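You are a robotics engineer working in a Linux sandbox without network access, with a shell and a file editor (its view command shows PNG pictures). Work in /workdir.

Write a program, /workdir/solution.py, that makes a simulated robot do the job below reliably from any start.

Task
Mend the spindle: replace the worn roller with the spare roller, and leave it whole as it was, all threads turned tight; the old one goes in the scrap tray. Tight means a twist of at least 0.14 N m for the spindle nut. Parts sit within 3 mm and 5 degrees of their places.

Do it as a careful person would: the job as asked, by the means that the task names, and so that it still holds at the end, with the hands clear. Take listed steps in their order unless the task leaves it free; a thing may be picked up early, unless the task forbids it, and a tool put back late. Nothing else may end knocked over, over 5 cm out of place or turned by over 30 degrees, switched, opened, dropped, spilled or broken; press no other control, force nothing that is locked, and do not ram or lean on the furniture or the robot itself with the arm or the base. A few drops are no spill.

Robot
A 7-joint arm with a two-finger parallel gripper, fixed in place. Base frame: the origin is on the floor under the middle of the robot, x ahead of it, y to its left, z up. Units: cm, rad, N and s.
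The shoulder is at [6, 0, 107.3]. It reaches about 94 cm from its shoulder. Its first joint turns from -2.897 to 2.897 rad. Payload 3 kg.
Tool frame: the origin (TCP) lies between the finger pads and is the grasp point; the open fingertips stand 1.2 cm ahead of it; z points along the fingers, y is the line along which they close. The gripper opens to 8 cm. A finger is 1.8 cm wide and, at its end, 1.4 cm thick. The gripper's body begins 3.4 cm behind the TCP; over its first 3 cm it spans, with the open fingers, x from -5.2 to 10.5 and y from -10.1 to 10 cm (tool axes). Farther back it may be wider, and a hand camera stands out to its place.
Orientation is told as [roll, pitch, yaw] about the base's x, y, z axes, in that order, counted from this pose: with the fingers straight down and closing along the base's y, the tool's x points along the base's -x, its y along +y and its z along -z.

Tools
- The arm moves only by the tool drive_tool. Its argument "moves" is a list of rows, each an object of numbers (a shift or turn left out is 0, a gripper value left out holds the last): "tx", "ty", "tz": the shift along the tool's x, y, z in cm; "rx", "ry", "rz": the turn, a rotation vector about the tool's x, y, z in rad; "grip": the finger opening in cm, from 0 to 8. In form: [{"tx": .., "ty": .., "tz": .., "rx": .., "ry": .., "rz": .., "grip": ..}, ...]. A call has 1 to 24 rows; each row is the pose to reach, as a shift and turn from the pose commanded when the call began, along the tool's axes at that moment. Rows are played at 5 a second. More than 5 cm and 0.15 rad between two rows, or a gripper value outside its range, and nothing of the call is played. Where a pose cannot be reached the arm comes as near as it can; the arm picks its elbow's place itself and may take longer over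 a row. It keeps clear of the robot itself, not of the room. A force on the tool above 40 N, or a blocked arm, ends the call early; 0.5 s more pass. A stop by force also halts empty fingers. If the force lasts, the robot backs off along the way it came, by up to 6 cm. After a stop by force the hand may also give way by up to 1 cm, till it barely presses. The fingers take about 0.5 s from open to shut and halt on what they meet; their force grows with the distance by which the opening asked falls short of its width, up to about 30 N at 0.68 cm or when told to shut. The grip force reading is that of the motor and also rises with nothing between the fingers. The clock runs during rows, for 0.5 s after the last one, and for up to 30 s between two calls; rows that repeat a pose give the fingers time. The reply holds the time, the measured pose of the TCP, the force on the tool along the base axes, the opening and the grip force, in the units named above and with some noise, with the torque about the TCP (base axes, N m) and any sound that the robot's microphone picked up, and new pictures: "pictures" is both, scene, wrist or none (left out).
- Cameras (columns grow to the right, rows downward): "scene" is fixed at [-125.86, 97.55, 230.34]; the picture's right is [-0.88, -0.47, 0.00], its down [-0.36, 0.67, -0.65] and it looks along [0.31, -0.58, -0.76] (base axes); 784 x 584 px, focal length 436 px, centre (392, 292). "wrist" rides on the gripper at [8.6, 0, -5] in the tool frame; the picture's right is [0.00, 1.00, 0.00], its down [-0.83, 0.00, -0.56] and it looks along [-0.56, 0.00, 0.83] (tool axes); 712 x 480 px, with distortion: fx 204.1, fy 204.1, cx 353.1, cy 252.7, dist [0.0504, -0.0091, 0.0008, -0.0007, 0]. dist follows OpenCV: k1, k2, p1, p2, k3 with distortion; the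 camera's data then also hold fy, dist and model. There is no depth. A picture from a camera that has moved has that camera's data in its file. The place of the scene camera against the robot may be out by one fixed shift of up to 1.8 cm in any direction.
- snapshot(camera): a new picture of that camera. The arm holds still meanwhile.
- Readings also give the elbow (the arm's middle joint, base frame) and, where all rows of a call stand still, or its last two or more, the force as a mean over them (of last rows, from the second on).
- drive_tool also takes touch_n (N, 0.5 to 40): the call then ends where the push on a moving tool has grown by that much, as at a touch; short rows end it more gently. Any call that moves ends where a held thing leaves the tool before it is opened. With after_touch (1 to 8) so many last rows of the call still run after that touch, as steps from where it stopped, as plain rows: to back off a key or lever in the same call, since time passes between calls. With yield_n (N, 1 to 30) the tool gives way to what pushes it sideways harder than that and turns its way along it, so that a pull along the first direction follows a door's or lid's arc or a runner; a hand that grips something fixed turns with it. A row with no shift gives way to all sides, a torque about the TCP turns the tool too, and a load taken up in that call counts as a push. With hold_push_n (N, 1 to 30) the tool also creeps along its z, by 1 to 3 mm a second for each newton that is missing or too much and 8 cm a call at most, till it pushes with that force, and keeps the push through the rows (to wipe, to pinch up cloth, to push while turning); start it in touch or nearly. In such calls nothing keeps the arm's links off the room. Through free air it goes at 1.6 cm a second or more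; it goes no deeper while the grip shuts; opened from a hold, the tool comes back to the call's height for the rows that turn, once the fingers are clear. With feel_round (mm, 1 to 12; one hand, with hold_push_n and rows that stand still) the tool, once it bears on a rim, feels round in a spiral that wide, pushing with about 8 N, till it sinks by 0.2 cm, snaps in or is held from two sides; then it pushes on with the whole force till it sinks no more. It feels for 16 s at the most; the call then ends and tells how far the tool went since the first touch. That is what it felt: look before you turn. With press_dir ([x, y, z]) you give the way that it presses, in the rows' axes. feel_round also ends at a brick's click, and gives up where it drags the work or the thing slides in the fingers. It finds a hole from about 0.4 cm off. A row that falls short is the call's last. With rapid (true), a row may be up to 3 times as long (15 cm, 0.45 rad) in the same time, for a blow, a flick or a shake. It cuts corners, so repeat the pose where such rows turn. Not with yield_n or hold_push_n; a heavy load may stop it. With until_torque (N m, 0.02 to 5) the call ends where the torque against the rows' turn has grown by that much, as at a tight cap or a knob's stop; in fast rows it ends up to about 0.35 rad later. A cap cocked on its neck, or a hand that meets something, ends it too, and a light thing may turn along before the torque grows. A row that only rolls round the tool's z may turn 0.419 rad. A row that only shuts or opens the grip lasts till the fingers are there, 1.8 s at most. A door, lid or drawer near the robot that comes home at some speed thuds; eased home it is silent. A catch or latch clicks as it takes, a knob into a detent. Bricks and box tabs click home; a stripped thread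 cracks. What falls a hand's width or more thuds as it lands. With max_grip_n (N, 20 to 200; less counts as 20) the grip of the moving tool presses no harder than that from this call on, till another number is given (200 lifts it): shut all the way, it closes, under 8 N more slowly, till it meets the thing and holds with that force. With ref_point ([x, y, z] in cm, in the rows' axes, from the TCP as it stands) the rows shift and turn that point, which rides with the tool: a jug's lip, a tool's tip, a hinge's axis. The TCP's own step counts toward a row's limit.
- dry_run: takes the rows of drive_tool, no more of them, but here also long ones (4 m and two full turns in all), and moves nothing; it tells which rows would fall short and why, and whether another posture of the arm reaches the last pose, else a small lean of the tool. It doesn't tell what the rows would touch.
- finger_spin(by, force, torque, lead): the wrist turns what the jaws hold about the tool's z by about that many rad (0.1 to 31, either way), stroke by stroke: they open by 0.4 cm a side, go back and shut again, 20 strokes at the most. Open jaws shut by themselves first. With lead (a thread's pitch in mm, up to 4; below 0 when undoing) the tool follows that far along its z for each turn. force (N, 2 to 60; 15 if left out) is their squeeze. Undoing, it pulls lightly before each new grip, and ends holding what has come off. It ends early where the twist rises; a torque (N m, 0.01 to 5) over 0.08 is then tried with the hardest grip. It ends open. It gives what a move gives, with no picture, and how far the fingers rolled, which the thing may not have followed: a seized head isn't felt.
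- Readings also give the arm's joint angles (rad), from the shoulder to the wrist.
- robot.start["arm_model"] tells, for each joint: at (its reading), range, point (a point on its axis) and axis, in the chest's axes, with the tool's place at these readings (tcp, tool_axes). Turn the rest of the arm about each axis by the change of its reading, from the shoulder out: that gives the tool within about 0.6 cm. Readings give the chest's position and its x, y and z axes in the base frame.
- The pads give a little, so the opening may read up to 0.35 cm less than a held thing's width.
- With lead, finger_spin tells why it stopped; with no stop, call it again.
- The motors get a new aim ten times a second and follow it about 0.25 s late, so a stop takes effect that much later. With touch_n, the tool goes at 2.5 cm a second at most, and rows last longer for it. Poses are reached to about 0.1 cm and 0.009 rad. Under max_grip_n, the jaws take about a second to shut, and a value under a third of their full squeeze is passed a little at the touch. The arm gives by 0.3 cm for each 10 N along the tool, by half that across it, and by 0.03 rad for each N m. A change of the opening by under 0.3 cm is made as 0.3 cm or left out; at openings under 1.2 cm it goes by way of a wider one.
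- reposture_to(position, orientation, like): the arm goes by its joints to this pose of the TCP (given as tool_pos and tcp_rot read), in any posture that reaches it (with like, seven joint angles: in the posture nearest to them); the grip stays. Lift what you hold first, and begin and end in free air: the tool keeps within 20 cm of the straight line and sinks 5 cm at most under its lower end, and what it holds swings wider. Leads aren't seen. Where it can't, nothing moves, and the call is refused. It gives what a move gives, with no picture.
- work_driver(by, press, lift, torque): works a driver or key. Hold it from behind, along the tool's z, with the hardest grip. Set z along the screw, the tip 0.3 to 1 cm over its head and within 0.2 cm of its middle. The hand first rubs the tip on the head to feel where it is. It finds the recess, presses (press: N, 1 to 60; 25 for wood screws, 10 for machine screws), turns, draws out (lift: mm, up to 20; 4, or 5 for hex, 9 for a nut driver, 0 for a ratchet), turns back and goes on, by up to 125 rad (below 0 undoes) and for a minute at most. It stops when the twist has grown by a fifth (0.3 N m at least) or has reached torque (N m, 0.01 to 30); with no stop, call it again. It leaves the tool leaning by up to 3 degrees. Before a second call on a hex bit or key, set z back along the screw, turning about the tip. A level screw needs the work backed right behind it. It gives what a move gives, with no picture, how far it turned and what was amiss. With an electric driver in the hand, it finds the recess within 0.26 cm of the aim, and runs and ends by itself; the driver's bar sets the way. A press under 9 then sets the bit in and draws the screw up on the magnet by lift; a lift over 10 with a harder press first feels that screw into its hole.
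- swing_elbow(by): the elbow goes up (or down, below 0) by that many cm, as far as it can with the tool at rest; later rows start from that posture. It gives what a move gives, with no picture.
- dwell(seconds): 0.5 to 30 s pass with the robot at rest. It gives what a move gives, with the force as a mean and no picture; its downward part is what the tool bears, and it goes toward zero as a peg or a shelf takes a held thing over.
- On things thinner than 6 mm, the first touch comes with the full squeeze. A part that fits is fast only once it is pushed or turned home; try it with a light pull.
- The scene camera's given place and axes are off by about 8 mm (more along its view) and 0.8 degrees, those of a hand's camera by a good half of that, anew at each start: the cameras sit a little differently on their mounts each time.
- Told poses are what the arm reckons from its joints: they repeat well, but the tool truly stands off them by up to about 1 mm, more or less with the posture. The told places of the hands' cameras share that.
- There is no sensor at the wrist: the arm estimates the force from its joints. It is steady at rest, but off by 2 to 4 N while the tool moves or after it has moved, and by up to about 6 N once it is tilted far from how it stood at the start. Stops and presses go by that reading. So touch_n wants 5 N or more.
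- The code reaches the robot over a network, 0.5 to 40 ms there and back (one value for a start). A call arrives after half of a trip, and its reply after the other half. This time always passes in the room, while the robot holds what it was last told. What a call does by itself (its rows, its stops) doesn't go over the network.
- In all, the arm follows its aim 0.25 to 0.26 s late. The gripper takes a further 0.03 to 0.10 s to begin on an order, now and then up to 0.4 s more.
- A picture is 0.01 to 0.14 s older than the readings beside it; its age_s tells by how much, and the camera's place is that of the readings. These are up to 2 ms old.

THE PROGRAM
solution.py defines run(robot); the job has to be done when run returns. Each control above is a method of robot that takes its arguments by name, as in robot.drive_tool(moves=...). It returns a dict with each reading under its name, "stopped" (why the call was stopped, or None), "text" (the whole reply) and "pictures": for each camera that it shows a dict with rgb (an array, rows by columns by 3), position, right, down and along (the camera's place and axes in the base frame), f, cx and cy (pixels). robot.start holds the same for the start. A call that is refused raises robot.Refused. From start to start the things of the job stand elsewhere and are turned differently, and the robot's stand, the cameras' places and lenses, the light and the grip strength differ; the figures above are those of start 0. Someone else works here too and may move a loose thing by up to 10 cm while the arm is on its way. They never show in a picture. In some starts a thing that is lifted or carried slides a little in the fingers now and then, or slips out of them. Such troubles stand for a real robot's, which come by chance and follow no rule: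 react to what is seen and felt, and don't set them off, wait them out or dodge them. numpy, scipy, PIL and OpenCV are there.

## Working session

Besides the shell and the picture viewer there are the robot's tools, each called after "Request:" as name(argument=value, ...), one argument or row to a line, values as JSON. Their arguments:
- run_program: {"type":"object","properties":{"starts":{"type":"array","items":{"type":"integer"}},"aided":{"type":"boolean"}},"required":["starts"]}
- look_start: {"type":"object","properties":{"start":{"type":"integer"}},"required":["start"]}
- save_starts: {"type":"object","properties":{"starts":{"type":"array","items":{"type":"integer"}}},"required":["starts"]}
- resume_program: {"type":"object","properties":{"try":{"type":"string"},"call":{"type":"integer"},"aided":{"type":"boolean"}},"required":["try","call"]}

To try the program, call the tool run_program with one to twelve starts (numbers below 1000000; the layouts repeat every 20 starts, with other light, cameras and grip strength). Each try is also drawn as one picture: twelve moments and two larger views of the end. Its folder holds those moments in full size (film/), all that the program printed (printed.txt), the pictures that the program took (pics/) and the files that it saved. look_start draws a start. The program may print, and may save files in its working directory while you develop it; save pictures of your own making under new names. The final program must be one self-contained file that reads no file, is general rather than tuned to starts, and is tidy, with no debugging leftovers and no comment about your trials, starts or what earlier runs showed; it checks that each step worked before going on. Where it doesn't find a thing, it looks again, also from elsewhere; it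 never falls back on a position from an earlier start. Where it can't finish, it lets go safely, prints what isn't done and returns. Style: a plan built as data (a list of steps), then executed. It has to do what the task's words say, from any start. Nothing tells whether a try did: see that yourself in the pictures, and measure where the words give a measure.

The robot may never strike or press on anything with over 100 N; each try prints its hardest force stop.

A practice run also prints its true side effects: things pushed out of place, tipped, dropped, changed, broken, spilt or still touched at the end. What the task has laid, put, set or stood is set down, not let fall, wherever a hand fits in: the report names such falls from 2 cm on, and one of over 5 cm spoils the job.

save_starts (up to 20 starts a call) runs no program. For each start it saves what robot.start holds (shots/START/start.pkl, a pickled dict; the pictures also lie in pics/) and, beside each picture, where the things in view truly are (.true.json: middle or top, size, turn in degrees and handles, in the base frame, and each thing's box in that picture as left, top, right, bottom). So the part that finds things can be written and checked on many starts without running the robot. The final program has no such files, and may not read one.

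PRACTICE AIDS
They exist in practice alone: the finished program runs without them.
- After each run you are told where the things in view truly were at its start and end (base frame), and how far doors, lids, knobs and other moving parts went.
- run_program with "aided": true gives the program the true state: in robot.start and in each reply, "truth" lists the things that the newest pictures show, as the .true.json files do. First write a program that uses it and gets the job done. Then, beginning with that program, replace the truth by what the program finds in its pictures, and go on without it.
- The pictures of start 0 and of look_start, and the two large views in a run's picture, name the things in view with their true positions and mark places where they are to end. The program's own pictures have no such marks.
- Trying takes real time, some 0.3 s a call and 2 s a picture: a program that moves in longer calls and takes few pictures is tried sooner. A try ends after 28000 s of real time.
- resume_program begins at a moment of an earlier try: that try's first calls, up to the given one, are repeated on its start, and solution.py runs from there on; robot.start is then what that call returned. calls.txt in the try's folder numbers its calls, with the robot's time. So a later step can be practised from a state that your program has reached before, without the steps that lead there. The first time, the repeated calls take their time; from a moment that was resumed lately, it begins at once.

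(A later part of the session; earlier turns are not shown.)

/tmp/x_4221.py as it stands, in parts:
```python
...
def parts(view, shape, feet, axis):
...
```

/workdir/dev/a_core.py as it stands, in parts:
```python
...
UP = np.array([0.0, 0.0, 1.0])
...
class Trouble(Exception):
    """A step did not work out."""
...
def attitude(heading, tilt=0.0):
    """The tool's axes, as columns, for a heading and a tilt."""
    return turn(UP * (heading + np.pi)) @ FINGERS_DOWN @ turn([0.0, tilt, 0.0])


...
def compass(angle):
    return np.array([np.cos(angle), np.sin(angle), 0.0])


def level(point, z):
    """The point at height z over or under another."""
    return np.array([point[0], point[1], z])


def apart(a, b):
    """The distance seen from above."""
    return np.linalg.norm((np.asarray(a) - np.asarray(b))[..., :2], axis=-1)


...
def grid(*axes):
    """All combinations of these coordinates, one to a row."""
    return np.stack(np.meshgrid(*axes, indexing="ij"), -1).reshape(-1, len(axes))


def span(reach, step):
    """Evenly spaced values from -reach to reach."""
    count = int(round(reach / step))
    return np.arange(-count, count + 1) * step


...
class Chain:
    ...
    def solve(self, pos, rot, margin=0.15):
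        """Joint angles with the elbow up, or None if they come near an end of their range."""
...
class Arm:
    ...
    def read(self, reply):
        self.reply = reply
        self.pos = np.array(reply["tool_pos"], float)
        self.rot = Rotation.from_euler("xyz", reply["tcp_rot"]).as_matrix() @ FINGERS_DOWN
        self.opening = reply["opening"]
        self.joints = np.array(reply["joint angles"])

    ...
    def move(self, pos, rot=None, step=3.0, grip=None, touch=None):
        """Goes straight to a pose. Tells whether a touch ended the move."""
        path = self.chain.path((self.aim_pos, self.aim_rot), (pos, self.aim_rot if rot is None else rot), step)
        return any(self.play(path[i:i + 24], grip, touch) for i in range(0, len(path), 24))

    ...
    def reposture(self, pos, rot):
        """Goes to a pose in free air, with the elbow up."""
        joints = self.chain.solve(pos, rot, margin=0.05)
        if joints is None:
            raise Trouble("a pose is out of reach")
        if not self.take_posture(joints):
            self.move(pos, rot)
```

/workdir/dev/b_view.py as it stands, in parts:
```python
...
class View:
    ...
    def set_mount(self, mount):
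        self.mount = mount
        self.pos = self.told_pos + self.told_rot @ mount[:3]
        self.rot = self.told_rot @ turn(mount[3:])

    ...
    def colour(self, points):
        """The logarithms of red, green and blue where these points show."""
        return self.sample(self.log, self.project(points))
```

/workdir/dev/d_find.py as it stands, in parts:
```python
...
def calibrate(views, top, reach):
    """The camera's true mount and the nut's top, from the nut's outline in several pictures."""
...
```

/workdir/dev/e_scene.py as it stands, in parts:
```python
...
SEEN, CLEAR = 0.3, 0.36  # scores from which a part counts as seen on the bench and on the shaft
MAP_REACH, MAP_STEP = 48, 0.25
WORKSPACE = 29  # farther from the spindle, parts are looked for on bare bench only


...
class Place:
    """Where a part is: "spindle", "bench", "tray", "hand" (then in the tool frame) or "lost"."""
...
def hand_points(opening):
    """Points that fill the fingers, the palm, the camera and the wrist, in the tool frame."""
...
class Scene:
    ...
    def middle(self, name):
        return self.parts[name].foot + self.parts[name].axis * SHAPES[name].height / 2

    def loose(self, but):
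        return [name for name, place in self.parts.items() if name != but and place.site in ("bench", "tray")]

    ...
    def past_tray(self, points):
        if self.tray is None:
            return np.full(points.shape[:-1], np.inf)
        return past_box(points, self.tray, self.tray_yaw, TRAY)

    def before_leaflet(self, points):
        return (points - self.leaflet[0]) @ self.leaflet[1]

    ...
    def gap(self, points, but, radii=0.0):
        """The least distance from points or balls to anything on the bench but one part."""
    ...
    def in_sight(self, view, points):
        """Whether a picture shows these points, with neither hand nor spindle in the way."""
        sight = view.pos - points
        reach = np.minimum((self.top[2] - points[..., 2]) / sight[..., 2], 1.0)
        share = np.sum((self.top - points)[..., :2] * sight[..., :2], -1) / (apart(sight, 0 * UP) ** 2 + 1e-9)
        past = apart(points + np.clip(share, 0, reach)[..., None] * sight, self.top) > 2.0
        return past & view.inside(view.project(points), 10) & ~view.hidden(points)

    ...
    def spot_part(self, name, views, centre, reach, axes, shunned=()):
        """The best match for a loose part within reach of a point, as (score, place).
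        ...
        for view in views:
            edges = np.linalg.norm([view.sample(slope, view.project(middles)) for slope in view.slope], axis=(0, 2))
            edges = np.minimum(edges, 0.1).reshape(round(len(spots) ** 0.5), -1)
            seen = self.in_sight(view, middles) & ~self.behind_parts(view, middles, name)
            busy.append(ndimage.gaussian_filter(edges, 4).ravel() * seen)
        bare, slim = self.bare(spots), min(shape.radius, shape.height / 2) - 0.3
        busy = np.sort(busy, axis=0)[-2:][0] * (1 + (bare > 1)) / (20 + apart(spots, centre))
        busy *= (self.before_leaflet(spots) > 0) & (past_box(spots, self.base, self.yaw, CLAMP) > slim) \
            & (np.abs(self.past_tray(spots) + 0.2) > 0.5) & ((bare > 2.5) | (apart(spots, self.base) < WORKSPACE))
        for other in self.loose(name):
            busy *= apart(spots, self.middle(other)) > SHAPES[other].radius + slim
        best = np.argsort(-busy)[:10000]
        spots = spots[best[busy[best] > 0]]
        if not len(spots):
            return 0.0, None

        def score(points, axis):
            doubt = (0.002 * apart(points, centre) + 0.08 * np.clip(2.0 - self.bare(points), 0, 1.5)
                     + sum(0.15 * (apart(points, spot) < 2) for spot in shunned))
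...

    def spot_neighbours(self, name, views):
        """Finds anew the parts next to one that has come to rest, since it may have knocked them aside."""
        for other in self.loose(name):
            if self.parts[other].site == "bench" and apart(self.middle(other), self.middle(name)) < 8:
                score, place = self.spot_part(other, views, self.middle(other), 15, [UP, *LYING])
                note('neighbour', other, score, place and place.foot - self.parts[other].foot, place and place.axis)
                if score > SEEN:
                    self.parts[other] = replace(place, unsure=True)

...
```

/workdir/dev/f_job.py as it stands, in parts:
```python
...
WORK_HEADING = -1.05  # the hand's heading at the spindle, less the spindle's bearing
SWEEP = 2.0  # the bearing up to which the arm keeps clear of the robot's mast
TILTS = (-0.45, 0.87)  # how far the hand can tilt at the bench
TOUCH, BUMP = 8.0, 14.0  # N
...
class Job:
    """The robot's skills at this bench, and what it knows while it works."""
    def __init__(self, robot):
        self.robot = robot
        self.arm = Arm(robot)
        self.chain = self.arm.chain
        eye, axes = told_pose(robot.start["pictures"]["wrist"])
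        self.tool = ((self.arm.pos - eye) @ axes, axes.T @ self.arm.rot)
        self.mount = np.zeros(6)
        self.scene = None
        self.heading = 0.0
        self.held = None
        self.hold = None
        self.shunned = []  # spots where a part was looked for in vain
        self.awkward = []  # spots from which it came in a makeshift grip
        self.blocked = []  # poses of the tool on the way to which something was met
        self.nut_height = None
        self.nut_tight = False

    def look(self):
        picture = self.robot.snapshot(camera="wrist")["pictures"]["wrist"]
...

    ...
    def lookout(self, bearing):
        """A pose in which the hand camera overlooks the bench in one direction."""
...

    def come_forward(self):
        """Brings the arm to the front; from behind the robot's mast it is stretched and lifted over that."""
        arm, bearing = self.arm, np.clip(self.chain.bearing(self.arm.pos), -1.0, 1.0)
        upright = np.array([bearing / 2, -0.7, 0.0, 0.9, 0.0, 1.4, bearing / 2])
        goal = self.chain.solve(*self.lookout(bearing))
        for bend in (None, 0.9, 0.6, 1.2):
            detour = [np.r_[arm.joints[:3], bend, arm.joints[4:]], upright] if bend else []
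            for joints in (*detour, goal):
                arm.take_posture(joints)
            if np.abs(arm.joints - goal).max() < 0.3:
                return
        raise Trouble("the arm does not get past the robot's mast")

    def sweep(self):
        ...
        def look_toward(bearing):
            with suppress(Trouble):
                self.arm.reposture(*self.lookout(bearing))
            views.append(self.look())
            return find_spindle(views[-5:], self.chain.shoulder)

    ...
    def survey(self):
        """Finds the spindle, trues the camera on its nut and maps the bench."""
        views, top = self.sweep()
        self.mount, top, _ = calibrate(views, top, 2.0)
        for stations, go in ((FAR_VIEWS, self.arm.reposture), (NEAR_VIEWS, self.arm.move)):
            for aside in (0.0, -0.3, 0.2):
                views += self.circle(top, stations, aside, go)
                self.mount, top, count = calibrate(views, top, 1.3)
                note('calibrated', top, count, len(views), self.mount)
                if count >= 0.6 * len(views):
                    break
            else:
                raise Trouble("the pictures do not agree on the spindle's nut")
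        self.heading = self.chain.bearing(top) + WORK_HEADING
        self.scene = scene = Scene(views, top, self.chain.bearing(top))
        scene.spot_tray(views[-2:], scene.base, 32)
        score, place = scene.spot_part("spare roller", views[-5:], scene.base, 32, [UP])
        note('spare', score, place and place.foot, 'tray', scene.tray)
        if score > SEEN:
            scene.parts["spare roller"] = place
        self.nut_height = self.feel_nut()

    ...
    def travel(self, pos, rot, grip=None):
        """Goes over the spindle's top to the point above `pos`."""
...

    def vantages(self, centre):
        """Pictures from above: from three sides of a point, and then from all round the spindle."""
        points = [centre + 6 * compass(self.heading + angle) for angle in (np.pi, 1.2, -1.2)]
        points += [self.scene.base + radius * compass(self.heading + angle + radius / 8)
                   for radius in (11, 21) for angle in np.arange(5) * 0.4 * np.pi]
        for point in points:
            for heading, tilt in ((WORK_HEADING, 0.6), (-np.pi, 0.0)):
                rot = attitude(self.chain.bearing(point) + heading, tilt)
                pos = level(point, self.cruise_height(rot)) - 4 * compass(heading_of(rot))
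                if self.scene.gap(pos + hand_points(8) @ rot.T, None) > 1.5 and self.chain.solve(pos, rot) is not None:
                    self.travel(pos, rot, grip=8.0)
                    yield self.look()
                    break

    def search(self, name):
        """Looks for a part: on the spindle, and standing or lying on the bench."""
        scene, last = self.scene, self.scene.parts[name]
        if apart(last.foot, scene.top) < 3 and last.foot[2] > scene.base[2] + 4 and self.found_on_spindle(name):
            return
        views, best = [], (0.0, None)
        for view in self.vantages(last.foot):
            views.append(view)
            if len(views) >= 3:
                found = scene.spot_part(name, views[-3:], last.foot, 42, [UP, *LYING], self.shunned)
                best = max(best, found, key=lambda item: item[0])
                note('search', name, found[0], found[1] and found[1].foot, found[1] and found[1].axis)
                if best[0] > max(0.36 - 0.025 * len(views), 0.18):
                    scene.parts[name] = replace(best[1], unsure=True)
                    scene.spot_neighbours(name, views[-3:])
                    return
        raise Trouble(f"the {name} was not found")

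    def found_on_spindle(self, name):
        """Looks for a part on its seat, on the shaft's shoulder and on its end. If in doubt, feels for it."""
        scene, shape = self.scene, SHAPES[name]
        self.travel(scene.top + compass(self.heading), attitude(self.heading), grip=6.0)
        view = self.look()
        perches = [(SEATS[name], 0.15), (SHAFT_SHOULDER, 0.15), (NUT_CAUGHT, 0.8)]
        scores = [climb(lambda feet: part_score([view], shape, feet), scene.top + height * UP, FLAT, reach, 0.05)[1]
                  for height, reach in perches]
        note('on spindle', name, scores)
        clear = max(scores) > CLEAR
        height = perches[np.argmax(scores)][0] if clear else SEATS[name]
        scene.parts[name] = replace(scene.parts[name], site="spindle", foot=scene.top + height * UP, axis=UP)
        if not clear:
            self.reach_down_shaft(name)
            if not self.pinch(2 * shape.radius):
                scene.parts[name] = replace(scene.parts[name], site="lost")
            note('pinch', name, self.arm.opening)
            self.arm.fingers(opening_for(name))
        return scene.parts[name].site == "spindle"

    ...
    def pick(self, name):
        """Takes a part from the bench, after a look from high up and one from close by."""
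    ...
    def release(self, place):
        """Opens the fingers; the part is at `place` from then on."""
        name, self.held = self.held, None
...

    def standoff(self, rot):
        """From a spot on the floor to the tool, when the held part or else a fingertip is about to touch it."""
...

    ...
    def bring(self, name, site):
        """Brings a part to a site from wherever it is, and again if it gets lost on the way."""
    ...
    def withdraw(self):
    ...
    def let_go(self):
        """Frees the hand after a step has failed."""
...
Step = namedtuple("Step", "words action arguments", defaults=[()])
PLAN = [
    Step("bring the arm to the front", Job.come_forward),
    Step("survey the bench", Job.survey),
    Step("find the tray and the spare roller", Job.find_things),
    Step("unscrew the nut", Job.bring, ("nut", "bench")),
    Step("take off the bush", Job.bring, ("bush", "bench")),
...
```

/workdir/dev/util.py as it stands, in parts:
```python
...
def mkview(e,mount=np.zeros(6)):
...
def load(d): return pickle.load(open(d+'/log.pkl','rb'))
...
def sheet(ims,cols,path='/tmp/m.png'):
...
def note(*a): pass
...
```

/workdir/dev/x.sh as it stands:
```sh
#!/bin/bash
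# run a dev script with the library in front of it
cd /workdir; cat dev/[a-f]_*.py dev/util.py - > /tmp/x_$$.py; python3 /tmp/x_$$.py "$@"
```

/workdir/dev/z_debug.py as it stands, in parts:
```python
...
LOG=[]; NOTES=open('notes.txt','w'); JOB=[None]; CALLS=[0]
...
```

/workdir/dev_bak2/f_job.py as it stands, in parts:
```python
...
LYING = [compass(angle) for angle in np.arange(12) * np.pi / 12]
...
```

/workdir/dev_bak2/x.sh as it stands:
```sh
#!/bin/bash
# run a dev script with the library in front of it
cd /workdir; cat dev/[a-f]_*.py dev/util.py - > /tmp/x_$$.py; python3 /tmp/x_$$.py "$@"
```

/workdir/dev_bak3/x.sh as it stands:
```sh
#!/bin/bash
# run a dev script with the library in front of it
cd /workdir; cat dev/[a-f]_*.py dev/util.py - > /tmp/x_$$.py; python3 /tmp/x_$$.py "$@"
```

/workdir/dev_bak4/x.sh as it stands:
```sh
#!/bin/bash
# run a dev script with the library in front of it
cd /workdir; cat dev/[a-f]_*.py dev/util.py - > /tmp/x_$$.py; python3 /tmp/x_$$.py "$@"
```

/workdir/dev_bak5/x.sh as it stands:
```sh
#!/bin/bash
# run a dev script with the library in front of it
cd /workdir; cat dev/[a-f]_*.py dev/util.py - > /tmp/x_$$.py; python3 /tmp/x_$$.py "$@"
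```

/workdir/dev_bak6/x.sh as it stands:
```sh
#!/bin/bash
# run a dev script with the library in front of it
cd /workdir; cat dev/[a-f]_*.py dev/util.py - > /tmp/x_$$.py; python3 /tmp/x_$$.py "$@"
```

```bash
cd /workdir; cat dev/z_debug.py dev/h_drop.py dev/h_tumble.py; dev/x.sh <<'EOF'
log=load('runs/038_start2113')
print(len(log))
ims=[]
for i in (0,2,23,28,29,31):
    e=log[i]; v=mkview(e,e['mount']); im=cv2.resize(v.rgb[:,:,::-1].astype(np.uint8),(534,360)); cv2.putText(im,str(i),(4,16),0,0.6,(0,255,255),2); ims.append(im)
sheet(ims,3)
EOF
```

```text
# ---- development only
import pickle, traceback, time
LOG=[]; NOTES=open('notes.txt','w'); JOB=[None]; CALLS=[0]
def _fmt(x):
    if isinstance(x,(float,np.floating)): return f'{x:.3f}'
    if isinstance(x,(np.ndarray,list)) and len(x) and isinstance(x[0],(float,np.floating)): return '['+' '.join(f'{v:.2f}' for v in x)+']'
    return str(x)
def note(*a):
    t=JOB[0].arm.reply['time'] if JOB[0] else 0
    NOTES.write(f'c{CALLS[0]} p{len(LOG)-1} t{t:.0f} '+' '.join(map(_fmt,a))+'\n'); NOTES.flush()
def _look(self):
    o=self.robot.snapshot(camera='wrist'); CALLS[0]+=1; picture=o['pictures']['wrist']; p=dict(picture); p['rgb']=cv2.imencode('.png',p['rgb'])[1]
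    LOG.append(dict(tag=traceback.extract_stack()[-2].name,pic=p,pos=self.arm.pos,rot=self.arm.rot,joints=self.arm.joints,opening=self.arm.opening,truth=o.get('truth'),mount=self.mount,tool=self.tool,held=self.held,
        parts=self.scene and {k:(v.site,v.foot,v.axis) for k,v in self.scene.parts.items()},top=self.scene and self.scene.top, tray=self.scene and (self.scene.tray,self.scene.tray_yaw),leaflet=self.scene and self.scene.leaflet))
    load = self.held and (self.scene.middle(self.held), 1.35 * SHAPES[self.held].radius)
    return View(picture,self.mount,self.tool,self.arm.opening,load)
Job.look=_look
_init=Job.__init__
def _i(self,robot): _init(self,robot); JOB[0]=self
Job.__init__=_i
_call=Arm.call
def _c(self,control,**k):
    t=_call(self,control,**k); CALLS[0]+=1
    if 'heard' in t or 'sound' in t or (self.reply['stopped'] and 'as much as was asked' not in self.reply['stopped']): note('EVENT',control,self.reply['stopped'],self.pos,[l for l in t.split('\n') if 'heard' in l or 'sound' in l])
    return t
Arm.call=_c
_run=run
def run(robot):
    try: _run(robot)
    finally: pickle.dump(dict(log=LOG,start={k:v for k,v in robot.start.items() if k!='pictures'}),open('log.pkl','wb'))

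# ---- development only: forced drops
_RNG=np.random.default_rng(); _S=dict(count=None,n={})
_close=Job.close_on
def _cl(self,name,hold):
    _close(self,name,hold)
    on_spindle=apart(self.arm.pos,self.scene.top)<2
    _S['count']=None
    if _S['n'].get((name,on_spindle),0)<1 and _RNG.random()<0.75:
        _S['count']=int(_RNG.integers(1,22 if on_spindle else 30)); _S['key']=(name,on_spindle)
Job.close_on=_cl
_call2=Arm.call
def _c2(self,control,**k):
    job=JOB[0]
    if control=='drive_tool' and job and job.held and self.held_width>0 and _S['count']:
        rows=k['moves']
        for i,r in enumerate(rows):
            p=self.aim_pos+self.aim_rot@np.array([r['tx'],r['ty'],r['tz']])
            foot=p+self.aim_rot@job.scene.parts[job.held].foot
            if foot[2]>job.scene.top[2]+0.2 or (apart(foot,job.scene.top)>2 and p[2]>job.scene.base[2]+12):
                _S['count']-=1
                if _S['count']==0:
                    rows[i]['grip']=self.held_width+1.5; k['moves']=rows[:i+3]
                    _S['n'][_S['key']]=_S['n'].get(_S['key'],0)+1
                    _call2(self,control,**k)
                    note('FORCED',job.held,foot-job.scene.top)
                    raise Slipped('forced')
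    return _call2(self,control,**k)
Arm.call=_c2

# ---- development only: forced tumbles
_RNG=np.random.default_rng(); _N={}
_sd=Job.set_down
def _tumble(self,pos,rot):
    name=self.held; arm=self.arm
    if _N.get(name,0)<(3 if name=='nut' else 1) and self.scene.parts[name].axis@rot[2]>0.95:
        _N[name]=_N.get(name,0)+1
        t=self.hold.tilt; t2=t+(_RNG.uniform(1.0,1.35) if t<0.4 else -_RNG.uniform(1.0,1.4))
        r2=attitude(heading_of(rot),t2); hand=hand_points(opening_for(name))
        for h in (3,4,5,6,8,10,13,17):
            if self.scene.gap(pos+h*UP+hand@r2.T,name)>0.8 and self.scene.gap(pos+h*UP+hand@attitude(heading_of(rot),(t+t2)/2).T,name)>0.8 and self.chain.reaches(pos+h*UP,r2):
                arm.move(pos+h*UP,rot,2.0,touch=BUMP); arm.move(pos+h*UP,r2,2.0,touch=BUMP)
                note('FORCED',name,h,t2-t); raise Slipped('forced')
    return _sd(self,pos,rot)
Job.set_down=_tumble
def _bring(self,name,site):
    try:
        self.bring(name,site)
        if name=='nut':
            while _N.get(name,0)<3 and self.scene.parts[name].site=='bench':
                n=_N.get(name,0); self.pick(name); self.bring(name,site)
                if _N.get(name,0)==n: break
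        t=LOG[-1]['truth'] or []
        m=self.scene.middle(name)
        t=[x for x in t if 'centre' in x and apart(x['centre'],m)<2.5]
        note('RESULT',name,self.scene.parts[name].site,m,[(x['name'],x['centre'],x.get('tilt')) for x in t])
    except Trouble as e:
        note('RESULT',name,'FAILED',e); self.let_go()
        if self.scene.parts[name].site=='spindle': raise
PLAN[2:]=[(w,_bring,a) for w,_,a in PLAN[2:8]]+PLAN[-2:]
2Traceback (most recent call last):
  File "/tmp/x_12390.py", line 1640, in <module>
    e=log[i]; v=mkview(e,e['mount']); im=cv2.resize(v.rgb[:,:,::-1].astype(np.uint8),(534,360)); cv2.putText(im,str(i),(4,16),0,0.6,(0,255,255),2); ims.append(im)
      ~~~^^^
KeyError: 0
```

```bash
cd /workdir; dev/x.sh <<'EOF'
log=load('runs/038_start2113')['log']
print(len(log))
ims=[]
for i in (0,2,23,28,30,33):
    e=log[i]; v=mkview(e,e['mount']); im=cv2.resize(v.rgb[:,:,::-1].astype(np.uint8),(534,360)); cv2.putText(im,str(i),(4,16),0,0.6,(0,255,255),2); ims.append(im)
sheet(ims,3)
EOF
```

```text
130
```

View /tmp/m.png

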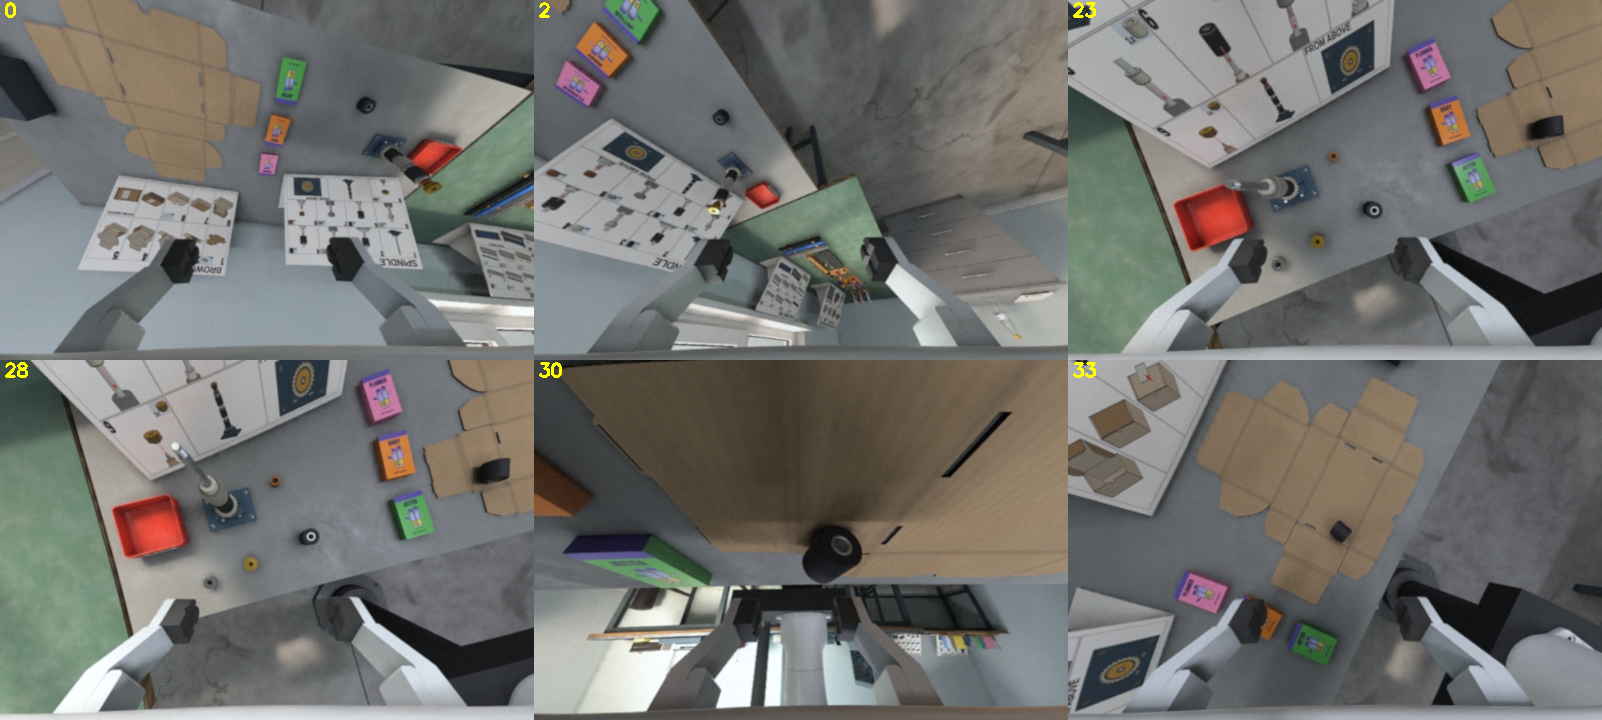

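```bash
cd /workdir; ls shots | wc -l; ls shots/1002 shots/1002/pics; python3 - <<'EOF'
import json,glob,collections,numpy as np
seen=collections.defaultdict(dict)
for d in sorted(glob.glob('shots/*')):
    s=int(d.split('/')[1])
    for f in glob.glob(d+'/pics/*.true.json'):
        j=json.load(open(f))
        things=j if isinstance(j,list) else j.get('things',j)
        for t in things:
            c=t.get('centre') or t.get('top')
            if c is None: continue
            seen[s%20][(t['name'],round(c[0]/8),round(c[1]/8))]=(c,t.get('size'))
for l in sorted(seen):
    print(l,[ (k[0],np.round(v[0]).tolist(),v[1]) for k,v in seen[l].items() if v[0][2]>80 and not any(w in k[0] for w in ('roller','spacer','nut','bush','collar'))][:6], len(seen[l]))
print(collections.Counter(k[0] for l in seen for k in seen[l]))
EOF
```

```text
80
shots/1002:
pics
start.pkl

shots/1002/pics:
000_scene.json
000_scene.png
000_scene.true.json
000_wrist.json
000_wrist.png
000_wrist.true.json
0 [] 9
1 [] 10
2 [] 9
3 [] 7
4 [] 7
5 [] 7
6 [] 8
7 [] 8
8 [] 7
9 [] 8
10 [] 7
11 [] 7
12 [] 5
13 [] 14
14 [] 8
15 [] 8
16 [] 7
17 [] 7
18 [] 8
19 [] 7
Counter({'rubber roller': 20, 'spare roller': 20, 'worn roller': 20, 'scrap tray': 20, 'steel collar': 19, 'bronze bush': 19, 'spindle nut': 19, 'nylon spacer': 11, 'jotter': 4, 'diary': 1, 'brown mailer left front ear': 1, 'brown mailer left wall top': 1, 'brown mailer left outer wall': 1, 'brown mailer front wall': 1, 'brown mailer left inner wall': 1})
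```

```bash
cd /workdir; dev/x.sh <<'EOF'
ims=[]; done=set()
for d in sorted(glob.glob('runs/03[0-8]_start*'))[::-1]+sorted(glob.glob('runs/028_start*')):
    s=int(d.split('start')[1])
    if s%20 in done: continue
    try: log=load(d)['log']
    except Exception: continue
    if len(log)<14 or log[-1]['top'] is None: continue
    done.add(s%20)
    top=log[-1]['top']; b=np.arctan2(top[1],top[0]-6)
    e=min([x for x in log if x['tag'] in('look_toward',)],key=lambda x:abs(np.arctan2(x['pos'][1],x['pos'][0]-6)-b))
    im=cv2.resize(cv2.imdecode(e['pic']['rgb'],-1)[:400,:,::-1].copy(),(400,225)); cv2.putText(im,f'{s%20} b={b:.2f}',(4,16),0,0.5,(0,255,255),2); ims.append(im)
print(len(ims)); sheet(ims,4)
EOF
```

```text
20
```

View /tmp/m.png

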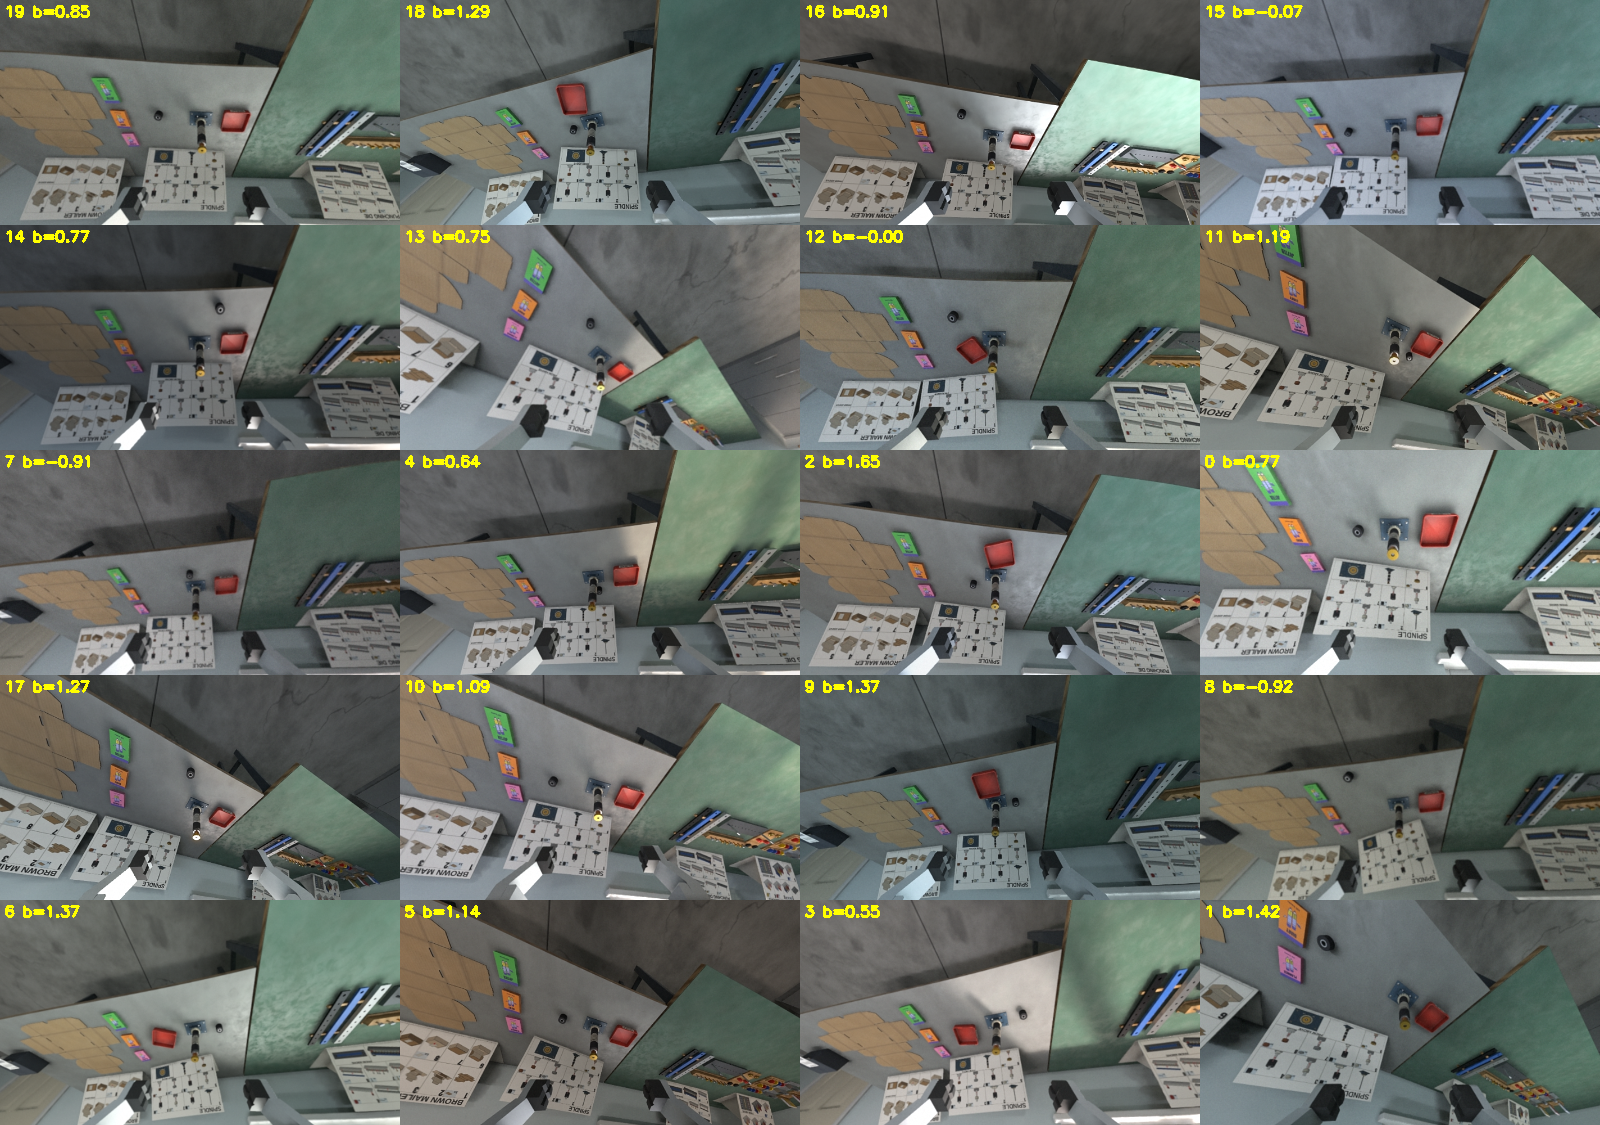

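```bash
cd /workdir; rm -rf dev_bak7; cp -r dev dev_bak7; python3 - <<'EOF'
import re
p='dev/f_job.py'; s=open(p).read()
s=s.replace('''        self.scene = None
        self.heading = 0.0
''','''        self.scene = None
        self.overview = {}  # pictures of the bench as it was, by their bearings
        self.heading = 0.0
''')
s=s.replace('''    def come_forward(self):''','''    def look_out(self, bearing):
        with suppress(Trouble):
            self.arm.reposture(*self.lookout(bearing))
        return self.look()

    def come_forward(self):''')
s=s.replace('''            with suppress(Trouble):
                self.arm.reposture(*self.lookout(bearing))
            views.append(self.look())
''','''            views.append(self.look_out(bearing))
''')
s=s.replace('''        self.mount, top, _ = calibrate(views, top, 2.0)
''','''        self.mount, top, _ = calibrate(views, top, 2.0)
        self.overview = {bearing: self.look_out(bearing)
                         for bearing in np.unique(np.clip(self.chain.bearing(top) + OVERVIEW, -SWEEP, SWEEP))}
        self.arm.reposture(*self.lookout(self.chain.bearing(top)))
''')
s=s.replace('''TILTS = (''','''OVERVIEW = np.array([-0.9, -0.3, 0.3, 0.9])  # bearings, less the spindle's, that show all the bench within reach
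TILTS = (''',1)
s=s.replace('''    def vantages(self, centre):
        """Pictures from above: from three sides of a point, and then from all round the spindle."""''','''    def vantages(self, centre, rings=(11, 21)):
        """Pictures from above: from three sides of a point, and then from rings round the spindle."""''')
s=s.replace("for radius in (11, 21) for angle","for radius in rings for angle")
old=s[s.index('    def search(self, name):'):s.index('    def found_on_spindle(self, name):')]
new='''    def search(self, name):
        """Looks for a part: on the spindle, near its last place, where the bench has changed, and all round."""
        scene, last = self.scene, self.scene.parts[name].foot
        if apart(last, scene.top) < 3 and last[2] > scene.base[2] + 4 and self.found_on_spindle(name):
            return
        views, best = [], (0.0, None)
        for view in self.vantages(last):
            views.append(view)
            if len(views) >= 3:
                found = scene.spot_part(name, views[-3:], last, 42, [UP, *LYING], self.shunned)
                best = max(best, found, key=lambda item: item[0])
                note('search', name, found[0], found[1] and found[1].foot, found[1] and found[1].axis)
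                if best[0] > max(0.36 - 0.025 * len(views), 0.18):
                    return scene.note_fall(name, best[1], views[-3:])
                if len(views) == 3 and self.found_astray(name):
                    return
        raise Trouble(f"the {name} was not found")

    def found_astray(self, name):
        """Takes the overview anew, and looks closely at whatever has turned up in it."""
        scene = self.scene
        self.withdraw()
        pairs = [(before, self.look_out(bearing)) for bearing, before in self.overview.items()]
        for spot in scene.novelties(pairs, self.chain.shoulder):
            views = list(self.vantages(spot, ()))
            if views:
                score, place = scene.spot_part(name, views, spot, NEARBY, [UP, *LYING], self.shunned)
                note('astray', name, spot, len(views), score, place and place.foot, place and place.axis)
                if score > 0.7 * SEEN:
                    scene.note_fall(name, place, views)
                    return True
        return False

'''
s=s.replace(old,new)
open(p,'w').write(s)

p='dev/e_scene.py'; s=open(p).read()
s=s.replace('''WORKSPACE = 29  # farther from the spindle, parts are looked for on bare bench only
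''','''WORKSPACE = 29  # farther from the spindle, parts are looked for on bare bench only ...
NEARBY = 4  # ... or this near to where they are expected
''')
s=s.replace('''            & (np.abs(self.past_tray(spots) + 0.2) > 0.5) & ((bare > 2.5) | (apart(spots, self.base) < WORKSPACE))
''','''            & (np.abs(self.past_tray(spots) + 0.2) > 0.5) \\
            & ((bare > 2.5) | (apart(spots, self.base) < WORKSPACE) | (apart(spots, centre) < NEARBY))
''')
old=s[s.index('    def spot_neighbours('):s.index('        for other in self.loose(name):\n            if self.parts[other].site == "bench"')]
new='''    def novelties(self, pairs, shoulder):
        """Up to three spots within reach where something small shows now, in pairs of pictures from then and now."""
        spots = level(shoulder, self.base[2] + 1.0) + grid(span(88, 0.4), span(88, 0.4), [0.0])
        side, signs = round(len(spots) ** 0.5), []

        def blur(image, width):
            return cv2.GaussianBlur(image, (0, 0), width)

        def detail(image):
            return blur(np.linalg.norm(blur(image, 1) - blur(image, 7), axis=-1), 2)

        for pair in pairs:
            pair[0].set_mount(pair[1].mount)
            then, now = (view.colour(spots).reshape(side, side, 3) for view in pair)
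            sign = detail(now - then) * (detail(now) > detail(then))
            signs.append(sign.ravel() * self.in_sight(pair[0], spots) * self.in_sight(pair[1], spots))
        sign = np.sort(signs, axis=0)[-2:][0]
        sign *= (self.before_leaflet(spots) > 0) & (self.past_tray(spots) > 2) & (apart(spots, shoulder) < 88)
        found = [self.middle(name) for name in self.loose(None)]
        for _ in range(3):
            for spot in found:
                sign *= apart(spots, spot) > NEARBY
            note('novelty', sign.max(), spots[np.argmax(sign)])
            if sign.max() > 0.03:
                found.append(spots[np.argmax(sign)])
                yield found[-1]

    def note_fall(self, name, place, views):
        """Takes in where a part has come to rest, and finds anew those next to it, which it may have knocked."""
        self.parts[name] = replace(place, unsure=True)
'''
s=s.replace(old,new)
open(p,'w').write(s)
EOF
sed -i 's/note_fall/record_fall/g' dev/e_scene.py dev/f_job.py; cat dev/final.sh dev/build.sh dev/ev.sh; grep -n "def find_leaning" -A22 dev/d_find.py
cat > dev/h_far.py <<'EOF'

# ---- development only: parts let go far from the spindle
_RNG=np.random.default_rng(); _N={}
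_park=Job.park
def _far(self):
    name=self.held; arm=self.arm; sc=self.scene
    if name not in _N:
        _N[name]=1; n=sc.leaflet[1]*[1,1,0]; n/=np.linalg.norm(n); side=np.cross(UP,n)
        for _ in range(200):
            p=sc.base+side*_RNG.choice([-1,1])*_RNG.uniform(28,68)+n*_RNG.uniform(-8,11)
            rot=attitude(self.chain.bearing(p)+WORK_HEADING,self.hold.tilt); pos=p+self.standoff(rot)+4.5*UP
            if abs(self.chain.bearing(p))<1.95 and apart(p,self.chain.shoulder)<76 and self.chain.solve(pos,rot) is not None and sc.gap(pos+hand_points(5)@rot.T,name)>2:
                last=arm.pos.copy()
                self.travel(pos,rot); arm.move(pos,rot,2.0,touch=BUMP)
                note('FORCED',name,p)
                self.release(Place('lost',last+3.5*compass(self.heading),UP,unsure=True)); return
    return _park(self)
Job.park=_far
def _bring(self,name,site):
    try:
        self.bring(name,site)
        if self.scene.parts[name].site=='bench' and apart(self.scene.middle(name),self.scene.base)>25:
            self.pick(name); self.bring(name,site)
        t=LOG[-1]['truth'] or []
        m=self.scene.middle(name)
        t=[x for x in t if 'centre' in x and apart(x['centre'],m)<2.5]
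        note('RESULT',name,self.scene.parts[name].site,m,[(x['name'],x['centre'],x.get('tilt')) for x in t])
    except Trouble as e:
        note('RESULT',name,'FAILED',e); self.let_go()
        if self.scene.parts[name].site=='spindle': raise
PLAN[3:]=[Step(s.words,_bring,s.arguments) for s in PLAN[3:8]]+PLAN[-1:]
EOF
dev/build.sh dev/h_far.py; python3 -c "import solution"
```

```text
#!/bin/bash
cd /workdir; cat dev/[a-f]_*.py | grep -v "^ *note(" > ${1:-solution.py}; python3 -m py_compile ${1:-solution.py}
#!/bin/bash
cd /workdir; cat dev/[a-f]_*.py dev/z_debug.py $@ > solution.py; python3 -m py_compile solution.py
#!/bin/bash
cd /workdir; for d in runs/$1_*; do echo "== $d pecks $(grep -c peck $d/notes.txt) spins $(grep -c ' spin ' $d/notes.txt)"; grep "TROUBLE\|SLIP\|search\|missing\|EVENT\|pinch\|close " $d/notes.txt | grep -v "EVENT finger_spin it has come off\|EVENT finger_spin the twist at the wrist rose\|held thing left" | grep -v "close .* 0\.[4-8].* \[0.00 0.00 1.00\]" | cut -c1-150; done
88:def find_leaning(views, centre, offsets, slopes, bearing):
89-    """The plane (a point, its normal) of the leaflet that leans behind the spindle.
90-
91-    Its foot is a straight edge on the bench, and the pictures agree on the print that rises from it.
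92-    """
93-    angles, distances = bearing + span(1.3, 0.015), np.arange(6, 34, 0.5)
94-    lengths = []
95-    for angle in angles:
96-        across, along = np.linalg.norm(slopes @ turn(UP * angle)[:2, :2], axis=-2).T
97-        lengths.append(np.histogram(offsets @ compass(angle), distances,
98-                                    weights=np.tanh(np.maximum(across - 3 * along, 0) / 0.03))[0])
99-    lengths = np.array(lengths)
100-    peaks = np.argwhere(lengths == ndimage.maximum_filter(lengths, (21, 9)))
101-    planes = []
102-    for i, j in sorted(peaks, key=lambda peak: -lengths[tuple(peak)])[:6]:
103-        foot, along = centre + distances[j] * compass(angles[i]), compass(angles[i] + np.pi / 2)
104-        up = np.cos(LEAFLET_LEAN) * compass(angles[i]) + np.sin(LEAFLET_LEAN) * UP
105-        points = foot + span(30, 0.4)[:, None, None] * along + np.arange(6, 22, 0.4)[:, None] * up
106-        planes.append((lengths[i, j] * np.nansum(agreed_slopes(views, points) ** 2), foot, np.cross(up, along)))
107-    return max(planes, key=lambda plane: plane[0])[1:]
108-
109-
110-def find_plate(views, base):
```

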